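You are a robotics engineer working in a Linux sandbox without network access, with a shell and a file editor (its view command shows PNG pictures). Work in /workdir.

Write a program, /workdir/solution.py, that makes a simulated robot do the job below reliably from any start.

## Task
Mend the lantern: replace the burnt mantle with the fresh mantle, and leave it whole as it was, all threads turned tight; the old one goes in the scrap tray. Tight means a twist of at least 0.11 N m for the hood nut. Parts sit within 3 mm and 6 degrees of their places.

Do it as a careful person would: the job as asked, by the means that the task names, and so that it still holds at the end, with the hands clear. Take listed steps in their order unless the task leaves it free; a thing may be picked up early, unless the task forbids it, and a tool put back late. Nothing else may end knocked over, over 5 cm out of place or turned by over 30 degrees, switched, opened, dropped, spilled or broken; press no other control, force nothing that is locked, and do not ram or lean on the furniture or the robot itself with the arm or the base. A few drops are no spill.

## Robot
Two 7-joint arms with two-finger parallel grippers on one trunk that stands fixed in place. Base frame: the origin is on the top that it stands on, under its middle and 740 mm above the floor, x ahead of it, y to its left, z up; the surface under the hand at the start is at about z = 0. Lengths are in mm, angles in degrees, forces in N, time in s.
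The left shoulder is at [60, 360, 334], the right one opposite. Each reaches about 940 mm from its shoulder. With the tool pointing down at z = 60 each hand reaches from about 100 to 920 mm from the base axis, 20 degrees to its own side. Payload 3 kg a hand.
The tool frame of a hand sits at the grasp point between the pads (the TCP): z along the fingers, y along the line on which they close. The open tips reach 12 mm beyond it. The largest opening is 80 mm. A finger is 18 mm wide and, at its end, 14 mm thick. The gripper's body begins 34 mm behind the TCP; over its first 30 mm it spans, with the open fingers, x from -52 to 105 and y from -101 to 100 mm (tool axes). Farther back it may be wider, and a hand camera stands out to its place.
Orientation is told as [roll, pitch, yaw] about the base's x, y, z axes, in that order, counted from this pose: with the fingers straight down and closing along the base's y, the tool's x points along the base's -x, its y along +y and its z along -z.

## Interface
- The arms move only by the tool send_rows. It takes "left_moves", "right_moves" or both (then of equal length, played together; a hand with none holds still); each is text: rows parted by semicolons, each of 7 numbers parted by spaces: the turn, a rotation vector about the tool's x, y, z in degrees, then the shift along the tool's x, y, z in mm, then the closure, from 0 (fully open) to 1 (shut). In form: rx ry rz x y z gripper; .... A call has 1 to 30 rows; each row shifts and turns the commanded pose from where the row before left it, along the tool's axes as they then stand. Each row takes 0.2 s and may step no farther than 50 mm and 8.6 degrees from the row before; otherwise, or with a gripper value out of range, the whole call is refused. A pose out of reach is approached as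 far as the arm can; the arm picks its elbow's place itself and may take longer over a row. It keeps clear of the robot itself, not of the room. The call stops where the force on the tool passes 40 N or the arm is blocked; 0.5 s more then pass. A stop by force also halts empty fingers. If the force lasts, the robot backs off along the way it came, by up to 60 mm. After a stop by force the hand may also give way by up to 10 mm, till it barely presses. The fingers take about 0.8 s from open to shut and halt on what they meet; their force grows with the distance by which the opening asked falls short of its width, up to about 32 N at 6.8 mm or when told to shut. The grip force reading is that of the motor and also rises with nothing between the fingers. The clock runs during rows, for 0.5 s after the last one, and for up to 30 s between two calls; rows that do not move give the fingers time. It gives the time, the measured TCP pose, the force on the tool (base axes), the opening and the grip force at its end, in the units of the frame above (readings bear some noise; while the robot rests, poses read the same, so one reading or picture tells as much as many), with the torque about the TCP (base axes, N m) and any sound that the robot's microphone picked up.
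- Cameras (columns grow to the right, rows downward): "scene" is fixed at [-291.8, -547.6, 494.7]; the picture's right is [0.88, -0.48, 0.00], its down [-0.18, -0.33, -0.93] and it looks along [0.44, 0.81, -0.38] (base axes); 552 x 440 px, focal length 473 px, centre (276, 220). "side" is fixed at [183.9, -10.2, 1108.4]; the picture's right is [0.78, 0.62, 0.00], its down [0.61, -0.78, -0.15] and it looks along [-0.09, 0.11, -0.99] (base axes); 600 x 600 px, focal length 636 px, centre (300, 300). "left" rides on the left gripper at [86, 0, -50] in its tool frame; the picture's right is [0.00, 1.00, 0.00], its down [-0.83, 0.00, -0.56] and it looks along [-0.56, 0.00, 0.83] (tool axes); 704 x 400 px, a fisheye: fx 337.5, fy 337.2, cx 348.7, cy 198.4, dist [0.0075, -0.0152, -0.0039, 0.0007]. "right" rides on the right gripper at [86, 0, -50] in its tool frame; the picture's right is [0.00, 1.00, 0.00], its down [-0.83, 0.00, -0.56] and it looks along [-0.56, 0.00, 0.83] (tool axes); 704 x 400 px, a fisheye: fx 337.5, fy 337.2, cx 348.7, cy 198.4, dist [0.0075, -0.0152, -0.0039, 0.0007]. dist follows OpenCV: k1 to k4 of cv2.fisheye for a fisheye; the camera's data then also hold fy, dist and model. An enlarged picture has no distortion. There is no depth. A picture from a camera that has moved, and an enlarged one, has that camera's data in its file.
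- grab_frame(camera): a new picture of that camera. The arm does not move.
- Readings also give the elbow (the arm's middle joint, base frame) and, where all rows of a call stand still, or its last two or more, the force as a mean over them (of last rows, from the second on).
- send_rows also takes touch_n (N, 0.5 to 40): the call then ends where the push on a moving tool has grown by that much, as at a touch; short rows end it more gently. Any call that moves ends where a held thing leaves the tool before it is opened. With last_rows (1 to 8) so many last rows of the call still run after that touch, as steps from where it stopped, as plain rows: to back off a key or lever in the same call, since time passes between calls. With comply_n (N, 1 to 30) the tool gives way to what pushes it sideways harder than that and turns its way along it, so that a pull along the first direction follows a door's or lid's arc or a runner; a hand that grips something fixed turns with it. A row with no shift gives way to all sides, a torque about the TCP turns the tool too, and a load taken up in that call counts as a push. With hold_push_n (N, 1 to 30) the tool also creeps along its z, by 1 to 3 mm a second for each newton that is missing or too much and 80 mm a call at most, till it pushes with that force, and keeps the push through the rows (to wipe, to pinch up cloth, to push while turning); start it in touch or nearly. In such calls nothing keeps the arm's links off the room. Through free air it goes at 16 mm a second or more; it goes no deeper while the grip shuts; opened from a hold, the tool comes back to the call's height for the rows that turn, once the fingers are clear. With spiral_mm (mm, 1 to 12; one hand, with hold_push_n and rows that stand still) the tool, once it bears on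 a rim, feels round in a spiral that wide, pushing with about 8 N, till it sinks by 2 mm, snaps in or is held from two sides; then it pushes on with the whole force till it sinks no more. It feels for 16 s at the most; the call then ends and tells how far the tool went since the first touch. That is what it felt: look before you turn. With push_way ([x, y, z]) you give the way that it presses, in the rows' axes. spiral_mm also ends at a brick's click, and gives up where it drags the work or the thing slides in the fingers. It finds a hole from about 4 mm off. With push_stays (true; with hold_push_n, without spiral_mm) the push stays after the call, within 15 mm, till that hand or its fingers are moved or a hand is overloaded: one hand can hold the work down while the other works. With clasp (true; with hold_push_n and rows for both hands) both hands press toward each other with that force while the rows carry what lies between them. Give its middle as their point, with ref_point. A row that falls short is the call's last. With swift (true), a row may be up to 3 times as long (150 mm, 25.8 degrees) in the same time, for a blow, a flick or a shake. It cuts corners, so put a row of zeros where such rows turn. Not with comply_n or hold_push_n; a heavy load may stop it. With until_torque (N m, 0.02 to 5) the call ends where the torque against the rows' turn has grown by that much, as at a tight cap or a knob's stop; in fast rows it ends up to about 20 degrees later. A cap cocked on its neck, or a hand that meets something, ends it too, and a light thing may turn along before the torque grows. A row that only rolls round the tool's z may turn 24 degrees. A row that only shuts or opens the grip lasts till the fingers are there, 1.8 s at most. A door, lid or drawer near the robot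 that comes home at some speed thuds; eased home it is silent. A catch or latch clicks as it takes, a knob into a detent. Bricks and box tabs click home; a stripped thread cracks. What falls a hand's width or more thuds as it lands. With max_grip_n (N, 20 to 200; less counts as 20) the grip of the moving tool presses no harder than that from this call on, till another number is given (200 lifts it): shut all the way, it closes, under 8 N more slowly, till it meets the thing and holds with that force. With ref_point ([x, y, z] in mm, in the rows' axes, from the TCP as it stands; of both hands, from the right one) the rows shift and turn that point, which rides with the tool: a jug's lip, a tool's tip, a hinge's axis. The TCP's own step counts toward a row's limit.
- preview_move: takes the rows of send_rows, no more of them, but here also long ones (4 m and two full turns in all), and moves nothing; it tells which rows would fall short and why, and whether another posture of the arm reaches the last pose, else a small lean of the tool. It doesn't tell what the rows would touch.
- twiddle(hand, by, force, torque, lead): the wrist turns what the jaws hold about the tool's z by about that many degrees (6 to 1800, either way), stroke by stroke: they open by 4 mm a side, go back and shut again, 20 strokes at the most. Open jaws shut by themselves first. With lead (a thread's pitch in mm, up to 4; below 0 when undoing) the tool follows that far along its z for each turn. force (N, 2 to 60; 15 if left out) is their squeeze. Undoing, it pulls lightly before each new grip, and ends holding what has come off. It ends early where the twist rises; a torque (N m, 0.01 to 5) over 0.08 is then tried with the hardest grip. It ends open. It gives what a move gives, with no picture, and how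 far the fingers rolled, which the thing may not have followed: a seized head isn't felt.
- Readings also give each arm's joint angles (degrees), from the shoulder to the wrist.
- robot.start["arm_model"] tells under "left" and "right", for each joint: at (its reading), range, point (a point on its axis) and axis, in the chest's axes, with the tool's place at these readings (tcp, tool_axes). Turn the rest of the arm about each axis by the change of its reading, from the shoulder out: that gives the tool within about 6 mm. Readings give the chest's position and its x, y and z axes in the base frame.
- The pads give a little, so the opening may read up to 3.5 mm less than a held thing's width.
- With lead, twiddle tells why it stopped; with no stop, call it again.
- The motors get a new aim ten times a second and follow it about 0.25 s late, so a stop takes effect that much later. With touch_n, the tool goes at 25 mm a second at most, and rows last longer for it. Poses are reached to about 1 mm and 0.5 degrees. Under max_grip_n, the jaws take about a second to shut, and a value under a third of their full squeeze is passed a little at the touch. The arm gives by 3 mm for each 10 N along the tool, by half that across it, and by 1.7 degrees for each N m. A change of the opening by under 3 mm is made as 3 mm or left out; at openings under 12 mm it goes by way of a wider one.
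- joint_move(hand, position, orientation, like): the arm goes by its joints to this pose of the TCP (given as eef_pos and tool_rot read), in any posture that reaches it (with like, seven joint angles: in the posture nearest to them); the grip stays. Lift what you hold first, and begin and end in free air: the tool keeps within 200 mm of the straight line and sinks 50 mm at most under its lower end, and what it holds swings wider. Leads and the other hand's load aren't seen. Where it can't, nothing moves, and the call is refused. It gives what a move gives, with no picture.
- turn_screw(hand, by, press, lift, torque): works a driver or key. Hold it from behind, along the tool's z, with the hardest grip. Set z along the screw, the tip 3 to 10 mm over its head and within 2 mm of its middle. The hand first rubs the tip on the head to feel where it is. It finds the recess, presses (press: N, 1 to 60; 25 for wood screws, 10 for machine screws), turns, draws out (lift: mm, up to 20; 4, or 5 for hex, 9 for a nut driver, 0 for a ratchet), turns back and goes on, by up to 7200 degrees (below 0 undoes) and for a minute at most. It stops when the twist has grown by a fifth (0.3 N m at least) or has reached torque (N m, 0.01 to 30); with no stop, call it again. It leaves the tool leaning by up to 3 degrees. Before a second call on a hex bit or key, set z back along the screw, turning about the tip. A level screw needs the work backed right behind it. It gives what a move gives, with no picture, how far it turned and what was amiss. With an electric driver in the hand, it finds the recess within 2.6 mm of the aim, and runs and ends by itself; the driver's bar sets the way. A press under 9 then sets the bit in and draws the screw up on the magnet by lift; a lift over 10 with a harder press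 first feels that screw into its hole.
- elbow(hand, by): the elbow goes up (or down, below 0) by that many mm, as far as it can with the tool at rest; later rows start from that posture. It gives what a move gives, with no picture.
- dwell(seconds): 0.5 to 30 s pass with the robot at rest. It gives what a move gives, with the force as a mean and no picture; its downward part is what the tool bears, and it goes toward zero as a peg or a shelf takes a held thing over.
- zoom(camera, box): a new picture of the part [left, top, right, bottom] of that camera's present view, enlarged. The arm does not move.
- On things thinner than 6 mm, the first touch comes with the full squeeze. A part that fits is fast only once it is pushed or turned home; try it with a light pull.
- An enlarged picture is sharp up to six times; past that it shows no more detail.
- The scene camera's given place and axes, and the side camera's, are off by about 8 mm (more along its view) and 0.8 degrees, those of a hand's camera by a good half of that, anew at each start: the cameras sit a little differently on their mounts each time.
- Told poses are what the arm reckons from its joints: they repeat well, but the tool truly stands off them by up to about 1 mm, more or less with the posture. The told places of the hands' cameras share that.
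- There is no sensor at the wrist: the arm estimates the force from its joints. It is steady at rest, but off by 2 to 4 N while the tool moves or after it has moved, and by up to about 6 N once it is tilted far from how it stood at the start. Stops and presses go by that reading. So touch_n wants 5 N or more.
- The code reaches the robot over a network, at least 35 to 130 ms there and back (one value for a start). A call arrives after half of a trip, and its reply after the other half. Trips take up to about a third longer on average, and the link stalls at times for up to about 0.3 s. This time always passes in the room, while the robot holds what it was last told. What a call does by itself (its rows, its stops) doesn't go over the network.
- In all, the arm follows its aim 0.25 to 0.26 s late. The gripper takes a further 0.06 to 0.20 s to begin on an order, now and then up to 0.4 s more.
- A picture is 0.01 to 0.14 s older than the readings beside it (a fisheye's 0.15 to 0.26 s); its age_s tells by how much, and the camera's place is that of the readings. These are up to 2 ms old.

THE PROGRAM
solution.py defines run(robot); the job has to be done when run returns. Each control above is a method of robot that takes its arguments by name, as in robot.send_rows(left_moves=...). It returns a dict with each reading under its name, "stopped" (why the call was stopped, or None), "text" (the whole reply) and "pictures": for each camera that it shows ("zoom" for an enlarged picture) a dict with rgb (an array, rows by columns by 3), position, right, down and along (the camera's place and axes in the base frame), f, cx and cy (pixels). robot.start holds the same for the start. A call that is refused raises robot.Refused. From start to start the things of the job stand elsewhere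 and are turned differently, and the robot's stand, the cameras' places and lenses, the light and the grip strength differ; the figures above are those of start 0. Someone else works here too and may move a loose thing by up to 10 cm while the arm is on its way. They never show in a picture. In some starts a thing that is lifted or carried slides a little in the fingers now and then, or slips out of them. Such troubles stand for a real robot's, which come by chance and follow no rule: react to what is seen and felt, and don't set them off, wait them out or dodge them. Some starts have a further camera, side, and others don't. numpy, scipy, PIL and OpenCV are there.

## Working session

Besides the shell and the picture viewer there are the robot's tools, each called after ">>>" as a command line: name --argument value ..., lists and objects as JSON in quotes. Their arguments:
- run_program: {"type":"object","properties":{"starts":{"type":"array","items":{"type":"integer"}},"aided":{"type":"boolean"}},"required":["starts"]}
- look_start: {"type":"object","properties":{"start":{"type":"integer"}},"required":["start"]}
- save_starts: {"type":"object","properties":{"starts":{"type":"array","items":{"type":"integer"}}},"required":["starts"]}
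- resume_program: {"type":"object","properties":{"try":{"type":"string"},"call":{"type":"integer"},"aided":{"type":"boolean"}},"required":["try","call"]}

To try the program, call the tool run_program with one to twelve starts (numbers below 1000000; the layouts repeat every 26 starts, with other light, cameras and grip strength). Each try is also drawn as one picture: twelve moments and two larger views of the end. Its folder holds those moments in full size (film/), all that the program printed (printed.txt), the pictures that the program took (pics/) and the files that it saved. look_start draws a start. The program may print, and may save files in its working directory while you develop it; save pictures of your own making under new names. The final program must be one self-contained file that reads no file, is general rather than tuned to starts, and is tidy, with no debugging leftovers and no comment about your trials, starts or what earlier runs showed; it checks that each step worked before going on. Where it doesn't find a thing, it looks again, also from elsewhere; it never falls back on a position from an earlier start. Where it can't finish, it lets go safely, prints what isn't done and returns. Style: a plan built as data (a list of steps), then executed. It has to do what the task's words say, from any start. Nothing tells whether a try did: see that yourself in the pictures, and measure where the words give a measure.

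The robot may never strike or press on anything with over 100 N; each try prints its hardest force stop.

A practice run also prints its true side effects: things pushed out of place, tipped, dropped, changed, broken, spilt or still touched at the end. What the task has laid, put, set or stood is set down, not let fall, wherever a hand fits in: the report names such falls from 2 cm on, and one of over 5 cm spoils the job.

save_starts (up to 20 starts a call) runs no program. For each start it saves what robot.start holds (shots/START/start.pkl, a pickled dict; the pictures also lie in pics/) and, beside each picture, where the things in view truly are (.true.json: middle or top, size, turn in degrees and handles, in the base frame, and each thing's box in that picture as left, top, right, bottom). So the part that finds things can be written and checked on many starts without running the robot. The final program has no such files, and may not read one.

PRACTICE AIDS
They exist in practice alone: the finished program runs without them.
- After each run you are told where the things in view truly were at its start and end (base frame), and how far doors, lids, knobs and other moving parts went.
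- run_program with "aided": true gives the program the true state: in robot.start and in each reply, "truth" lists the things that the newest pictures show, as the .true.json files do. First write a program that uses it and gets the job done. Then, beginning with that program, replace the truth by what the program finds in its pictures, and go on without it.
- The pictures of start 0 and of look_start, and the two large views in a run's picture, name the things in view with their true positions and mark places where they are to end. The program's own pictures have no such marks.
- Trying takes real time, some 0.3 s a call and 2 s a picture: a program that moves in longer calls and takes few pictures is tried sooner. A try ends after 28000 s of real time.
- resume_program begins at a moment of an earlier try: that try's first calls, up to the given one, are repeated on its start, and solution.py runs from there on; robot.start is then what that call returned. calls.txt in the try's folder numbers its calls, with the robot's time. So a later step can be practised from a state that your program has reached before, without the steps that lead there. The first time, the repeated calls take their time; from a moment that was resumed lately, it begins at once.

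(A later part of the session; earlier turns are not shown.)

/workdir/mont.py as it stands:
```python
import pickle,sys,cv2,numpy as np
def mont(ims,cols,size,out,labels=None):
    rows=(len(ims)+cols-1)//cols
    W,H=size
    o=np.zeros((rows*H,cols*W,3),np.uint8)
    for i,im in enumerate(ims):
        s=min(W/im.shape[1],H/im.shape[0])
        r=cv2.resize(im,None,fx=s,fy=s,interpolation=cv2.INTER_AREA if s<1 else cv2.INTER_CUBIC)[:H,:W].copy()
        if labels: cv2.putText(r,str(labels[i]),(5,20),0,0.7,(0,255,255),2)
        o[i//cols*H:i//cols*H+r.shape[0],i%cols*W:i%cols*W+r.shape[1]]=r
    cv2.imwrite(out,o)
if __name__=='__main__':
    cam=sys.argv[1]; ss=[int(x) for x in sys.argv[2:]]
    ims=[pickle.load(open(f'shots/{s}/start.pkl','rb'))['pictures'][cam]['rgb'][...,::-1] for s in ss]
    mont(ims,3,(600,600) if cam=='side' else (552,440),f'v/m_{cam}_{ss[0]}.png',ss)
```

```bash
cd /workdir && cat src/g_hand.py src/h_find.py
```

```text
# ---------------------------------------------------------------------------- driving a hand

class Hand:
    """One arm with its gripper and camera. `readings` is shared by both hands."""

    def __init__(self, robot, readings, name):
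        self.robot, self.readings, self.name = robot, readings, name
        self.arm = Arm(robot.start, name)
        self.lens = robot.start["pictures"][name]
        self.told_camera = self.tool.undone() @ told_pose(self.lens)
        self.camera_error, self.calibrated = AS_IT_IS, False
        self.closure, self.holding = 0.0, False

    def read(self, what):
        return np.array(self.readings[f"{self.name}_{what}"], float)

    @property
    def tool(self):
        return Pose(self.read("eef_pos"), Rotation.from_euler("xyz", self.read("tool_rot"), degrees=True).as_matrix()
                    @ FINGERS_DOWN)

    @property
    def posture(self):
        return self.read("joint angles")

    def call(self, control, **arguments):
        try:
            reply = getattr(self.robot, control)(**arguments)
        except self.robot.Refused as refusal:
            raise Setback(f"{control} was refused: {refusal}") from None
        self.readings.update(reply)
        if np.abs(self.posture - self.arm.trail[-1])[:6].max() > 5:
            self.arm.trail = self.arm.trail[-11:] + [self.posture]
        return reply

    def rows(self, targets, stride, swing):
        rows, at = [], self.tool
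        for target in targets:
            for step in steps_between(at, target, stride, swing):
                change, at = at.undone() @ step, step
                rows.append([*turn_vector(change.frame), *change.place, self.closure])
        return rows

    def moves(self, rows):
        return {f"{self.name}_moves": ";".join(" ".join(f"{value:.3f}" for value in row) for row in rows)}

    def send(self, rows, **options):
        """Runs the rows; tells whether they ended at a touch that was asked for."""
        for first in range(0, len(rows), 30):
            reply = self.call("send_rows", **self.moves(rows[first:first + 30]), **options)
            why = reply["stopped"] or ("out of reach" if "out of reach" in reply["text"] else "")
            self.holding &= "left the tool" not in why and bool(self.read("grip_width") > 5)
            if "as was asked" in why or ("spiral_mm" in options and self.holding):
                return True
            if why:
                raise Setback(f"the {self.name} arm stopped: {why}")
        return False

    def move(self, *targets, stride=30, **options):
        """Goes in straight lines through the tool poses, halting at each. If it is stopped, it goes back to the last halt."""
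        for target in targets:
            start, holding = self.tool, self.holding
            try:
                if self.send(self.rows([target], stride, 7), **options):
                    return True
            except Setback:
                if self.holding == holding:
                    self.send(self.rows([start], 10, 4))
                raise
        return False

    def grope(self, shift):
        """Goes slowly through room that has not been seen; tells whether nothing was in the way."""
        with suppress(Setback):
            return not self.send(self.rows([self.tool.shifted(shift)], 2.5, 7), touch_n=7)

    def roll(self, angle, **options):
        count = int(np.ceil(abs(angle) / 24))
        self.send([[0, 0, angle / count, 0, 0, 0, self.closure]] * count, **options)

    def sink(self, height, feel_round=False):
        """Lowers the tool till its load bears; tells whether that was at this height."""
        stalls = 0
        while stalls < 2 + feel_round:
            before = self.tool
            if stalls < 2:
                self.move(before.shifted((height - 4 - before.place[2]) * UP), stride=2.5, touch_n=6)
            else:
                self.send([[0] * 6 + [1]] * 2, hold_push_n=5, spiral_mm=3, push_way=(-UP @ before.frame).tolist())
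            if self.tool.place[2] < height + 1.2:
                break
            stalls = stalls + 1 if before.place[2] - self.tool.place[2] < 2 else 1
        return self.tool.place[2] < height + 2.5

    def can_move(self, *targets):
        reply = self.call("preview_move", **self.moves(self.rows(targets, 400, 90)))
        return "every row is in reach" in reply["text"]

    def open(self, width):
        self.closure, self.holding = 1 - min(width, 80) / 80, False
        self.send([[0] * 6 + [self.closure]])

    def shut(self, force=20):
        self.closure, self.holding = 1, True
        self.send([[0] * 6 + [1]], max_grip_n=force)

    def swing(self, posture):
        """Goes to a posture by the joints, in pieces short enough to keep to the straight way."""
        count = int(np.abs(posture - self.posture)[:6].max() / 55) + 1
        for piece in np.linspace(self.posture, posture, count + 1)[1:]:
            tool = self.arm.tool(piece[None])[0]
            angles = Rotation.from_matrix(tool.frame @ FINGERS_DOWN).as_euler("xyz", degrees=True)
            reply = self.call("joint_move", hand=self.name, position=tool.place.tolist(), orientation=angles.tolist(),
                              like=piece.tolist())
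            asked, reached = self.arm.balls(np.array([piece, self.posture]))[:, self.arm.far_out]
            if reply["stopped"] or norm(reached - asked).max() > 40:
                raise Setback(f"the {self.name} arm did not get to its posture: {reply['stopped']}")

    def view(self, picture):
        return View(picture, told_pose(picture) @ self.camera_error)

    def look(self):
        return self.view(self.call("grab_frame", camera=self.name)["pictures"][self.name])

    def zoom(self, points, margin):
        """An enlarged picture that takes in the points and so many mm around them."""
        whole = View(self.lens, self.tool @ self.told_camera @ self.camera_error)
        pixels = whole.project(points)
        middle = np.clip((pixels.min(0) + pixels.max(0)) / 2, 20, whole.size - 20)
        half = max(np.ptp(pixels, axis=0).max() / 2 + margin * whole.pixels_per_mm(points.mean(0)), 30)
        box = np.clip([middle - half, middle + half], 0, whole.size).astype(int).ravel()
        return self.view(self.call("zoom", camera=self.name, box=box.tolist())["pictures"]["zoom"])


class Crew:
    """The two hands: one works while the other rests out of the way."""

    def __init__(self, robot):
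        readings = dict(robot.start)
        self.hands = [Hand(robot, readings, name) for name in ("left", "right")]
        self.world = World([hand.arm for hand in self.hands])
        self.engaged = None       # the hand and the route that were last taken up

    def other(self, hand):
        return self.hands[hand is self.hands[0]]

    def planner(self, hand, part=None):
        return Planner(self.world, hand.arm, self.other(hand).arm, self.other(hand).arm.rest, part)

    def offers(self, routes_by, part=None, hands=None):
        """The best routes that `routes_by(planner)` gives for the hands, as (hand, route)."""
        hands = hands or [hand for hand in self.hands if hand.calibrated or part is None]
        offers = [(hand, route) for hand in hands for route in routes_by(self.planner(hand, part))[:6]]

        def cost(offer):
            hand, route = offer
            change = np.abs(route.posture - hand.posture).max()
            return route.cost + change / 400 + 0.5 * (np.abs(hand.posture - hand.arm.rest).max() < 30)

        return sorted(offers, key=cost)

    def travel(self, hand, posture):
        other = self.other(hand)
        planner = Planner(self.world, hand.arm, other.arm, other.posture)
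        stops = planner.way(hand.posture, posture)
        for stop in stops:
            hand.swing(stop)
        return bool(stops)

    def retire(self, hand):
        if np.abs(hand.posture - hand.arm.rest).max() > 6 and not self.travel(hand, hand.arm.rest):
            raise Setback(f"the {hand.name} arm finds no way to its rest")

    def choose_rests(self):
        """Lets each arm rest facing away from the middle, if the hedge leaves room for that."""
        for hand in self.hands * 2:
            rests = hand.arm.tall + np.outer([180, 165, 150, 0, -15], OUTWARD)
            rooms = self.planner(hand).rooms(rests, np.full(len(rests), 80))
            hand.arm.rest = rests[np.argmax(rooms[:, [0, 4]].min(1))]

    def withdraw(self):
        for hand in sorted(self.hands, key=lambda hand: hand.tool.place[2]):
            self.retire(hand)

    def approach(self, offers, moves=lambda route: []):
        """Brings the empty hand of the first offer that works to the first of `moves(route)`, ready for the others."""
        for hand, route in offers:
            self.retire(self.other(hand))
            start, *others = moves(route) or [route.source]
            posture, _ = hand.arm.trace(route.posture[None], [in_a_row([start])], 20)
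            self.engaged = hand, route
            if self.travel(hand, posture[0]):
                if others:
                    hand.open(route.gape)
                if not others or self.planner(hand).keeps_clear(hand.posture, others) and hand.can_move(*others):
                    return hand, route
                self.shun()
        raise NoWay("neither arm finds a clear way")

    def shun(self):
        """Makes routes like the last one less welcome."""
        if self.engaged:
            hand, route = self.engaged
            hand.arm.shunned.append(route.posture)
        self.engaged = None

    def stand_at(self, tools, hands=None):
        """Brings a hand to one of these tool poses."""
        offers = self.offers(lambda planner: planner.stands(tools), hands=hands)
        return self.approach(offers)[0]


# ---------------------------------------------------------------------------- finding things

LOOKOUTS = [(230, 0, 440), (330, 220, 440), (330, -220, 440)]
MORE_LOOKOUTS = grid((150, 380), (0, 220, -220), [300]).tolist() + [(350, 450, 300), (350, -450, 300)]
WORTH_A_LOOK, STILL_THERE, FOUND, SURE = 0.45, 0.55, 0.75, 0.92    # shares of a thing's usual score
STANDING = np.array([2, 2, 0.6, 0, 0, 0])      # how far off things may well be: along and about x, y, z
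RESTING = np.array([2, 2, 0.6, 0, 0, 6])
SEATED = np.array([0.7, 0.7, 0.7, 0.7, 0.7, 0])
THREADED = np.array([0.5, 0.5, 2, 0, 0, 0])
ASKEW = np.array([1.5, 1.5, 3, 4, 4, 0])
PROPPED = np.array([2, 2, 8, 10, 10, 0])       # so much more, for a part that rests on something else
HELD = np.array([2.5, 0.4, 2.5, 0.5, 4, 0])    # in the tool's axes


def looking_at(point, headings, tilts, distances, asides=(0,)):
    """Tool poses that stand back from a point along the fingers, and to one side."""
    headings, tilts, distances, asides = grid(headings, tilts, distances, asides).T
    frames = tool_frame(headings, tilts)
    return Pose(point - distances[:, None] * frames[..., 2] + asides[:, None] * frames[..., 1], frames)


def best_first(fits):
    return sorted(fits, key=lambda fit: -fit[1])


class Finder:
    """Keeps the world's poses up to date by looking."""

    def __init__(self, crew):
        self.crew, self.world = crew, crew.world

    def sight(self, hand, thing, pose, freedom=None, reach=16):
        """The pose of a thing that is near this one, from an enlarged picture, with the score of the fit."""
        shape, (reach, step) = self.world.shape_of(thing), (4, 1) if on_lantern(pose) else (reach, 2)
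        if freedom is None:
            level = abs(pose.axis[2]) > 0.99 and not isinstance(shape, Panel)
            freedom = ASKEW if on_lantern(pose) else STANDING if level else RESTING
        view = hand.zoom(pose.carry(shape.outline(pose.local(hand.tool.place))[0]), reach + 5)
        loose = thing in SMALL_THINGS and not on_lantern(pose)
        guesses = [pose, pose @ thing.reversed] if loose and thing.tipping and abs(pose.axis[2]) > 0.85 else [pose]

        def fit(guess, odds, *arguments, **options):
            found, score = refine(view, shape, guess, *arguments, **options)
            return found, odds * thing.merit(found, score)

        fits = [fit(slide(view, shape, guess, reach, step)[0], odds, freedom)
                for guess, odds in zip(guesses, (1, 0.85 if pose.axis[2] > 0 else 1))]
        if loose and best_first(fits)[0][1] < 1:
            askew = [fit(guess, 0.85, freedom + PROPPED, blurs=(3, 1.5, 0.7, 0.25)) for guess, score in fits if score < FOUND]
            fits += [(found, score) for found, score in askew if self.world.is_propped(thing, found)]
        return best_first(fits)[0]

    def confirm(self, hand, thing):
        """Looks at a thing where it was last seen, and notes its pose."""
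        world = self.world
        thing = LANTERN if thing in world.stack else thing
        pose, score = self.sight(hand, thing, world.poses[thing])
        if score < STILL_THERE:
            world.lost.add(thing)
            world.refuted.append((thing, world.poses[thing].place))
            raise Setback(f"the {thing.name} is not where it was expected")
        world.poses[thing] = upright(pose.place * [1, 1, 0]) if thing is LANTERN else pose

    def confirm_seated(self, hand, part):
        """Looks whether a part that was let go on the lantern has stayed in its place."""
        world = self.world
        (_, square), (pose, askew) = (self.sight(hand, part, world.seat(part), freedom) for freedom in (SEATED, ASKEW))
        if max(square, askew) < 0.5 or askew > 1.07 * square and lean_of(pose) > 3.5:
            world.lost.add(part)
            raise Setback(f"the {part.name} is not seen in its place")
        world.stack[part] = part.seat + part.thread
        del world.poses[part]

    def hold_on(self, hand, part, hold):
        """The tool's pose in the axes of the part that it holds, as it is seen now."""
        expected = hand.tool @ hold.undone()
        view = hand.zoom(expected.carry(part.rims), 10)
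        for looseness in (1, 3):
            pose, score = refine(view, part.shape, expected, HELD * looseness, hand.tool.frame,
                                 (looseness, 0.8, 0.4, 0.25))
            if part.merit(pose, score) > STILL_THERE:
                return pose.undone() @ hand.tool
        raise Setback(f"the {part.name} is not seen in the fingers")

    def nut_rise(self, hand):
        """How far the nut stands above its seat."""
        stack = self.world.stack
        last = stack.pop(NUT)
        try:
            self.confirm(hand, LANTERN)
        finally:
            stack[NUT] = last
        seat = self.world.poses[LANTERN].shifted(NUT.seat * UP)
        view, poses = hand.zoom(seat.carry(NUT.rims), 15), seat.shifted(np.outer(np.arange(-1.5, 9, 0.25), UP))
        scores = view.agreement(NUT.shape.outline(seat.local(view.camera.place)), poses, 0.7)
        pose, score = refine(view, NUT.shape, Pose(poses.place[np.argmax(scores)], seat.frame), THREADED)
        if NUT.merit(pose, score) < STILL_THERE:
            raise Setback("the nut is not seen on the rod")
        return pose.place[2] - NUT.seat

    def likely_places(self, wide, thing):
        """Places on the table that are in sight and show the thing's colour."""
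        bare = wide.shows_bare(MAP_CELLS)
        likely = (distances(bare) < 90) & (norm(MAP_CELLS - wide.camera.place * [1, 1, 0]) < 1.1 * wide.camera.place[2])
        if thing is LEAFLET:
            likely[::2], likely[:, ::2] = False, False
        places = self.world.supported(MAP_CELLS[likely]) if thing in SMALL_THINGS else MAP_CELLS[likely & ~bare]
        if thing.colour:
            probes = wide.project(places + min(0.6 * thing.shape.height, 22) * UP)
            places = places[sample(cv2.blur(wide.coloured(thing.colour), (11, 11)), probes) > 0.25]
        return places[self.world.in_sight(places, wide.camera.place, thing)]

    def credit(self, thing, pose, wide=None):
        """How far a sighting is to be believed, going by earlier close looks there and by its colour."""
        credit = 0.8 ** sum(other is thing and norm(place - pose.place) < 15 for other, place in self.world.refuted)
        if wide and thing in SMALL_THINGS:
            body = pose.carry(0.7 * thing.rims + 0.15 * thing.shape.height * UP)
            credit *= min(1, 0.3 + sample(wide.coloured(thing.colour), wide.project(body)).mean())
        return credit

    def proposals(self, hand, wide, thing):
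        """The few poses of a thing that fit best, of all that can be seen from here."""
        shape, places, found = self.world.shape_of(thing), self.likely_places(wide, thing), []
        tiles, blur = places[:, :2] // 170, 5 if thing is LEAFLET else 2.5
        for tile in np.unique(tiles, axis=0):
            here, tries = places[(tiles == tile).all(1)], []
            view = hand.zoom(here, 45) if thing in SMALL_THINGS else wide
            for attitude in thing.attitudes:
                outline = shape.outline(attitude.shifted(here.mean(0)).local(view.camera.place))
                scores = view.agreement([half[::len(half) // 100 + 1] for half in outline], attitude.shifted(here), blur)
                tries.append((attitude.shifted(here[np.argmax(scores)]), scores.max()))
            found += [refine(view, shape, pose, RESTING * blur / 2, blurs=(2, 0.7))
                      for pose, _ in tries[:1] + best_first(tries[1:])[:2]]
        found = [(pose, thing.merit(pose, score) * self.credit(thing, pose, wide)) for pose, score in found]
        return [pose for pose, score in best_first(found)[:3] if score > WORTH_A_LOOK]

    def search(self, hand, wide, thing):
        """Sightings of a thing from where the hand is, beginning where it was last seen."""
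        last = self.world.poses.get(thing)
        if last is not None and not on_lantern(last) and wide.shows(wide.project(last.place)):
            yield self.sight(hand, thing, last, reach=10)
        for guess in self.proposals(hand, wide, thing):
            yield self.sight(hand, thing, guess, reach=10)

    def lookouts(self, places):
        """Brings a hand to each of the places that it can get to; gives the hand and its picture."""
        for place in places:
            with suppress(NoWay):
                hand = self.crew.stand_at(looking_at(np.array(place), (165, 180, 195), (22, 30), [0]))
                yield hand, hand.look()

    def survey(self, sights, things, thorough=True):
        """Looks for things through (hand, wide picture) pairs; gives the pictures."""
        views, best = [], dict.fromkeys(things, FOUND)
        for hand, wide in sights:
            views.append(wide)
            for thing in things:
                for pose, score in self.search(hand, wide, thing) if best[thing] < SURE else ():
                    score *= self.credit(thing, pose, wide)
                    if score > best[thing]:
                        self.world.poses[thing], best[thing] = pose, score
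                        self.world.lost.discard(thing)
                    if score > SURE:
                        break
            if not thorough and min(best.values()) > SURE:
                break
        return views

    def overlook(self):
        """Charts the table, the hedge and the big things from high above."""
        def sights():
            for hand, roll in product(self.crew.hands, (65, -65, 0)):
                hand.swing(np.r_[hand.arm.tall[:6], roll])
                yield hand, hand.look()

        self.crew.withdraw()
        views = self.survey(sights(), (LANTERN, LEAFLET, TRAY, BLOCK))
        self.world.place_hedge(views)
        self.world.chart(np.any([view.shows_bare(MAP_CELLS) for view in views], 0))
        self.crew.choose_rests()

    def look_round(self):
        """Looks at the table and the things beside the lantern from closer by."""
        views = self.survey(self.lookouts(LOOKOUTS), (TRAY, BLOCK, FRESH))
        under_lantern = norm(MAP_CELLS - self.world.poses[LANTERN].place) < 125
        self.world.chart(np.any([self.world.bare, under_lantern] + [view.shows_bare(MAP_CELLS) for view in views], 0))

    def look_on_lantern(self, part):
        """Looks whether a lost part has come to rest on the lantern, at any height."""
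        world = self.world
        hand = self.crew.stand_at(looking_at(world.poses[LANTERN].place + 235 * UP, range(0, 360, 20), [15], [70]))
        self.confirm(hand, LANTERN)
        poses = world.seat(part).shifted(np.outer(np.arange(0, ABOVE_ROD - 14 - part.seat - part.thread), UP))
        view = hand.zoom(poses.carry(part.rims).reshape(-1, 3), 5)
        scores = view.agreement(part.shape.outline(world.seat(part).local(view.camera.place)), poses, 1)
        pose, score = self.sight(hand, part, Pose(poses.place[np.argmax(scores)], poses.frame))
        if score * self.credit(part, pose) > STILL_THERE:
            world.poses[part] = pose
            world.lost.discard(part)

    def look_near(self, place, height):
        """Brings a hand to where its camera looks down on a place; gives the hand and its picture."""
        with suppress(NoWay):
            hand = self.crew.stand_at(looking_at(place * [1, 1, 0] + height * UP, range(0, 360, 20), (20, 34), [0]))
            yield hand, hand.look()

    def need(self, thing):
        """Makes sure that a thing's pose is known: looks where it last was, then all over the table."""
        world = self.world

        def missing():
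            return thing not in world.stack and (thing in world.lost or thing not in world.poses)

        last = world.poses.get(thing)
        if missing() and last is not None:
            if thing in SMALL_THINGS and norm((last.place - world.poses[LANTERN].place)[:2]) < 45:
                self.look_on_lantern(thing)
            if missing():
                self.survey(self.look_near(last.place, 440 if thing is LANTERN else 270), [thing])
        for places in (LOOKOUTS, MORE_LOOKOUTS):
            if missing():
                self.survey(self.lookouts(places), [thing], thorough=False)
        if missing():
            raise Setback(f"the {thing.name} was not found")

    def calibrate(self, hand):
        """Finds how the hand's camera sits, from how the lantern seems to shift between viewpoints."""
        shape, sightings = self.world.shape_of(LANTERN), []
        top = self.world.poses[LANTERN].shifted(205 * UP)
        outward = heading_of(hand.arm.base - top.place)
        for turned, tilt, distance, aside in ((0, 35, 130, 0), (-60, 35, 75, 35), (-60, 0, 75, 0), (60, 0, 75, 0),
                                              (60, 35, 75, -35), (0, 15, 75, 0)):
            off, farther = grid(range(-120, 121, 15), (0, 50)).T
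            tools = looking_at(top.place, outward + turned + off[::2], [tilt], [distance, distance + 50], [aside])
            offers = self.crew.offers(lambda planner: planner.stands(tools, (off / 50) ** 2 + farther / 80), hands=[hand])
            with suppress(NoWay):
                self.crew.approach(offers)
                pose, score = self.sight(hand, LANTERN, self.world.poses[LANTERN], STANDING + [0, 0, 3, 0, 0, 0])
                told = hand.tool @ hand.told_camera
                if score > STILL_THERE:
                    sightings.append((told, (told @ hand.camera_error).undone() @ pose.shifted(205 * UP)))
        if len(sightings) < 3:
            print(f"  the {hand.name} hand gets no good view of the lantern and is not used on it")
            return
        told, seen = (in_a_row(poses) for poses in zip(*sightings))

        def misses(x):
            cameras = told @ Pose(x[:3], turn(x[3:6]))
            places = (cameras @ seen).place
            rays, miss = unit(places - cameras.place), places - [x[6], x[7], 205]
            miss = miss - 0.6 * rays * (miss * rays).sum(1, keepdims=True)
            return np.r_[miss.ravel() / 0.5, x[:3] / [4, 4, 8], x[3:6] / 0.35]

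        fit = optimize.least_squares(misses, np.r_[np.zeros(6), top.place[:2]], loss="soft_l1")
        if np.abs(fit.fun).max() > 6:
            raise Setback("the sightings of the lantern do not agree")
        hand.camera_error, hand.calibrated = Pose(fit.x[:3], turn(fit.x[3:6])), True
        self.world.poses[LANTERN] = upright([*fit.x[6:], 0])
```

```bash
cd /workdir && cat tq5.py; cat z_dev.py; cat chk.py; cat sb2.sh lg.sh
```

```text
import numpy as np
T=0.11; r=np.random.default_rng(0); n=20000; K=104
ang=np.arange(1,K+1)*8-360.; seat=r.normal(15,30,(n,1)); slope=r.normal(0.0019,0.0003,(n,1)); S=r.normal(0.18,0.02,(n,1))
ramp=np.maximum(ang-seat,0)*slope; true=np.minimum(ramp,1.2*S)
m=np.minimum(ramp,S)+r.normal(0,0.08,(n,K))+np.repeat(r.normal(0,0.022,(n,K//8)),8,1)
def ev(name,xs,ys,win,extra=0):
    stop=np.full(n,K-1); live=np.ones(n,bool)
    for k in range(26,K):
        hit=live&(m[:,k-win:k].mean(1)-np.median(m[:,:k-win-2],1)>np.interp(1-k*8/360,xs,ys)); stop[hit]=min(k-1+extra,K-1); live&=~hit
    t=true[np.arange(n),stop]; slip=np.maximum(ang[stop]-seat[:,0]-(S/slope)[:,0],0)
    print(name,'win',win,'extra',extra,'under .11: %.2f%%  under .13: %.2f%%'%(100*(t<.11).mean(),100*(t<.13).mean()),'slip mean %.0f p99 %.0f'%(slip.mean(),np.percentile(slip,99)),'never %.2f%%'%(100*live.mean()))
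for win in (10,14):
  for extra in (0,3):
    ev('plain ',(-0.3,-0.15,0.2),(T,1.5*T,2.5*T),win,extra)
    ev('slow  ',(-0.6,-0.1,0.2),(T,1.5*T,2.5*T),win,extra)
    ev('const ',(0,1),(T,T),win,extra)
    ev('c1.2  ',(0,1),(1.2*T,1.2*T),win,extra)
ev('const ',(0,1),(T,T),16); ev('const ',(0,1),(T,T),18)


# ---- dev only
import pickle as _pickle, time as _time, traceback as _tb
_log = open("log.txt", "w"); _S = {"n": 0, "truth": {}, "t": 0.0, "fits": []}
def _w(*a):
    _log.write(" ".join(str(x) for x in a) + "\n"); _log.flush()
def _f(v, d=1):
    return "(" + ",".join(f"{x:.{d}f}" for x in np.ravel(v)) + ")"
def print(*a):
    _w("##", f"[{_S['n']} t{_S['t']:.0f} r{(_time.time()-_T0)/60:.0f}]", *a)
    if "setback" in str(a[0]):
        _S["sb"] = _S.get("sb", 0) + 1
        if _S["sb"] >= DEV_SETBACKS: raise _Quit
class _Quit(Exception): pass
_T0 = _time.time()
_call = Hand.call
def _logged(self, control, **k):
    _S["n"] += 1
    try:
        r = _call(self, control, **k)
    except Setback as e:
        _w(_S["n"], self.name, control, "REFUSED", e); raise
    _S["t"] = r.get("time", _S["t"])
    if "truth" in r:
        tr = r["truth"]
        _S["truth"] = {t["name"]: t for t in (tr if isinstance(tr, list) else tr.get("things", []))}
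    if control == "preview_move" and "every row" not in r["text"]:
        _S.setdefault("short", []).append(dict(hand=self.name, q=self.posture, other=_S["job"].crew.other(self).posture, rows=k[self.name + "_moves"], text=r["text"]))
    if control in ("zoom", "grab_frame"):
        _w(_S["n"], self.name, control, k.get("box", ""))
    elif control == "preview_move":
        _w(_S["n"], self.name, control, r["text"][:200].replace("\n", " "))
    else:
        rows = k.get(self.name + "_moves", "")
        _w(_S["n"], self.name, control[:5], f"t{_S['t']:.0f}", "r%d" % (rows.count(";") + 1), {a: b for a, b in k.items() if a in ("touch_n", "hold_push_n", "max_grip_n")} or "",
           _f(self.tool.place), "h%.0f t%.0f" % (facing(self.tool.frame) % 360, np.degrees(np.arccos(np.clip(-self.tool.axis[2], -1, 1)))), "F", _f(self.read("force")), "M", _f(self.read("moment"), 2),
           "w%.1f" % self.read("grip_width"), "q", _f(self.posture, 0), r["stopped"] or "", *[l for l in r["text"].split("\n") if "sound" in l.lower() or "heard" in l.lower()])
    return r
Hand.call = _logged
_NAMES = {"hood": "lantern hood", "guard": "globe guard", "globe": "lantern globe"}
_refine = refine
def refine(view, shape, pose, freedom, *a, **k):
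    out, score = _refine(view, shape, pose, freedom, *a, **k)
    thing = next((t for t in (NUT, HOOD, GUARD, GLOBE, FRESH, TRAY, BLOCK, LEAFLET) if t.shape is shape), LANTERN)
    names = ["fresh mantle", "burnt mantle"] if thing is FRESH else [_NAMES.get(thing.name, thing.name)]
    mid = out.place + out.axis * shape.height / 2
    tr = [_S["truth"][n] for n in names if n in _S["truth"]]
    tr = min(tr, key=lambda t: norm(np.array(t["centre"]) - mid)) if tr else None
    if len(k.get("blurs", "xxx")) > 2: _w("   fit", _S["n"], thing.name, "foot", _f(out.place), "ax", _f(out.axis, 2), "yaw%.0f" % heading_of(out.frame[:, 0]), "moved", _f(out.place - pose.place), "score %.2f" % score,
       ("ERR " + _f(mid - tr["centre"]) + " tilt%s" % tr.get("tilt")) if tr else "")
    _S["fits"].append(dict(n=_S["n"], thing=thing.name, pose=(out.place, out.frame), start=(pose.place, pose.frame), score=score, camera=(view.camera.place, view.camera.frame),
                           stack={p.name: h for p, h in _S["job"].world.stack.items()}, truth=_S["truth"], freedom=freedom, args=a))
    return out, score
_cal = Finder.calibrate
def _calibrate(self, hand):
    _cal(self, hand); _w("## camera error", hand.name, _f(hand.camera_error.place), _f(turn_vector(hand.camera_error.frame), 2), "lantern", _f(self.world.poses[LANTERN].place))
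Finder.calibrate = _calibrate
_ph = World.place_hedge
def _place_hedge(self, views):
    _ph(self, views); _w("## hedge", [("%.0f" % h.gaps(self.poses[LANTERN].place + 300 * UP), "%.0f" % heading_of(h.pose.frame[:, 0])) for h in self.hedge] if LANTERN in self.poses else "no lantern")
World.place_hedge = _place_hedge
_init = Job.__init__
def _jobinit(self, robot):
    _init(self, robot); _S["job"] = self
Job.__init__ = _jobinit
_approach = Crew.approach
def _appr(self, offers, *a):
    hand, route = _approach(self, offers, *a)
    tool = route.source @ route.hold
    _w("   route", hand.name, "of", len(offers), "cost %.2f" % route.cost, "src", _f(route.source.place, 0), "goal", _f(route.goal.place, 0), "open %.0f" % route.opening, "h%.0f t%.0f" % (facing(tool.frame) % 360, np.degrees(np.arccos(np.clip(-tool.axis[2], -1, 1)))), "lift", route.lift)
    return hand, route
Crew.approach = _appr
_run = run
def run(robot):
    import builtins
    if DEV_STEPS: del PLAN[DEV_STEPS:]
    try:
        _run(robot)
    except _Quit: pass
    except Exception:
        _w("## CRASH", _tb.format_exc()); builtins.print(_tb.format_exc()[-500:])
    finally:
        w = _S["job"].world
        _w("## world", {t.name: _f(p.place) for t, p in w.poses.items()}, {t.name: h for t, h in w.stack.items()}, "cpu %.0f" % _time.process_time())
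        _pickle.dump(dict(fits=_S["fits"], short=_S.get("short", []), stack={t.name: h for t, h in w.stack.items()}, bare=w.bare, aside=w.uncharted.aside, poses={t.name: (p.place, p.frame) for t, p in w.poses.items()}), open("fits.pkl", "wb"))
        _log.close()
        lines = [l for l in open("log.txt") if l.startswith("##")]
        builtins.print("setbacks", sum("setback" in l for l in lines), lines[-2][:150])
DEV_DROPS = {}
_deliver = Job.deliver
def _dropping(self, hand, part, route):
    key = (part.name, "on" if on_lantern(route.goal) else "off")
    if key in DEV_DROPS and (on_lantern(route.goal) or on_lantern(route.source)):
        lifted, *halts = route.transit()
        hand.move(lifted, stride=12)
        hand.move(*halts[:-1], stride=25)
        hand.move(hand.tool.towards(halts[-1], DEV_DROPS.pop(key)), stride=25)
        hand.open(route.opening); hand.closure = 1; hand.send([[0] * 6 + [1]]) 
        _w("## INJECTED drop of", part.name, _f(hand.tool.place))
        raise Setback("injected drop")
    _deliver(self, hand, part, route)
Job.deliver = _dropping
DEV_PICK = []
_run2 = run
def run(robot):
    if DEV_PICK:
        k = int(abs(np.sum(robot.start["pictures"]["left"]["rgb"][100:110, 300:310].astype(int))))
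        DEV_DROPS.update(DEV_PICK[k % len(DEV_PICK)]); _w("## drops", DEV_DROPS)
    _run2(robot)
# chk.py RUN start:x,y ... : last close-up of the tray and last two pictures, per start
import sys,glob,json,numpy as np,cv2
from mont import mont
run=sys.argv[1]; ims=[];labels=[]
for a in sys.argv[2:]:
    s,xy=a.split(':'); p=np.array([*map(float,xy.split(',')),15])
    fs=sorted(glob.glob(f'runs/{run}_start{s}/pics/*_zoom.json'),key=lambda f:int(f.split('/')[-1].split('_')[0]))
    def hit(f):
        j=json.load(open(f)); d=p-np.array(j['position']); z=d@j['along']
        im=cv2.imread(f.replace('.json','.png')); h,w=im.shape[:2]
        u,v=j['f']*(d@j['right'])/z+j['cx'],j['f']*(d@j['down'])/z+j['cy']
        return z>0 and z<230 and 0<u<w and 0<v<h
    t=next(f for f in fs[::-1] if hit(f))
    for f in (t,fs[-2]): ims.append(cv2.imread(f.replace('.json','.png'))); labels.append(s)
mont(ims,6,(260,260),f'v/chk{run}.png',labels)
for d in $(ls -d runs/$1_start* | sort -V); do echo "== ${d##*_}"; grep -E '^##' $d/log.txt | awk '/setback|CRASH|not done|is mended/{ if (p!="") print "    in:" p; p=""; print substr($0,4,'${2:-150}'); next} /^## \[/{sub(/^## \[[^]]*\]/,""); p=$0}'; done
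# lg.sh run start from to [width]
awk -v a=$3 -v b=$4 '{ if ($1 ~ /^[0-9]+$/) n=$1; if (n>=a && n<=b) print }' runs/$1_start$2/log.txt | grep -v ' zoom ' | sed 's/send_ /s /; s/  */ /g' | cut -c1-${5:-200}
```

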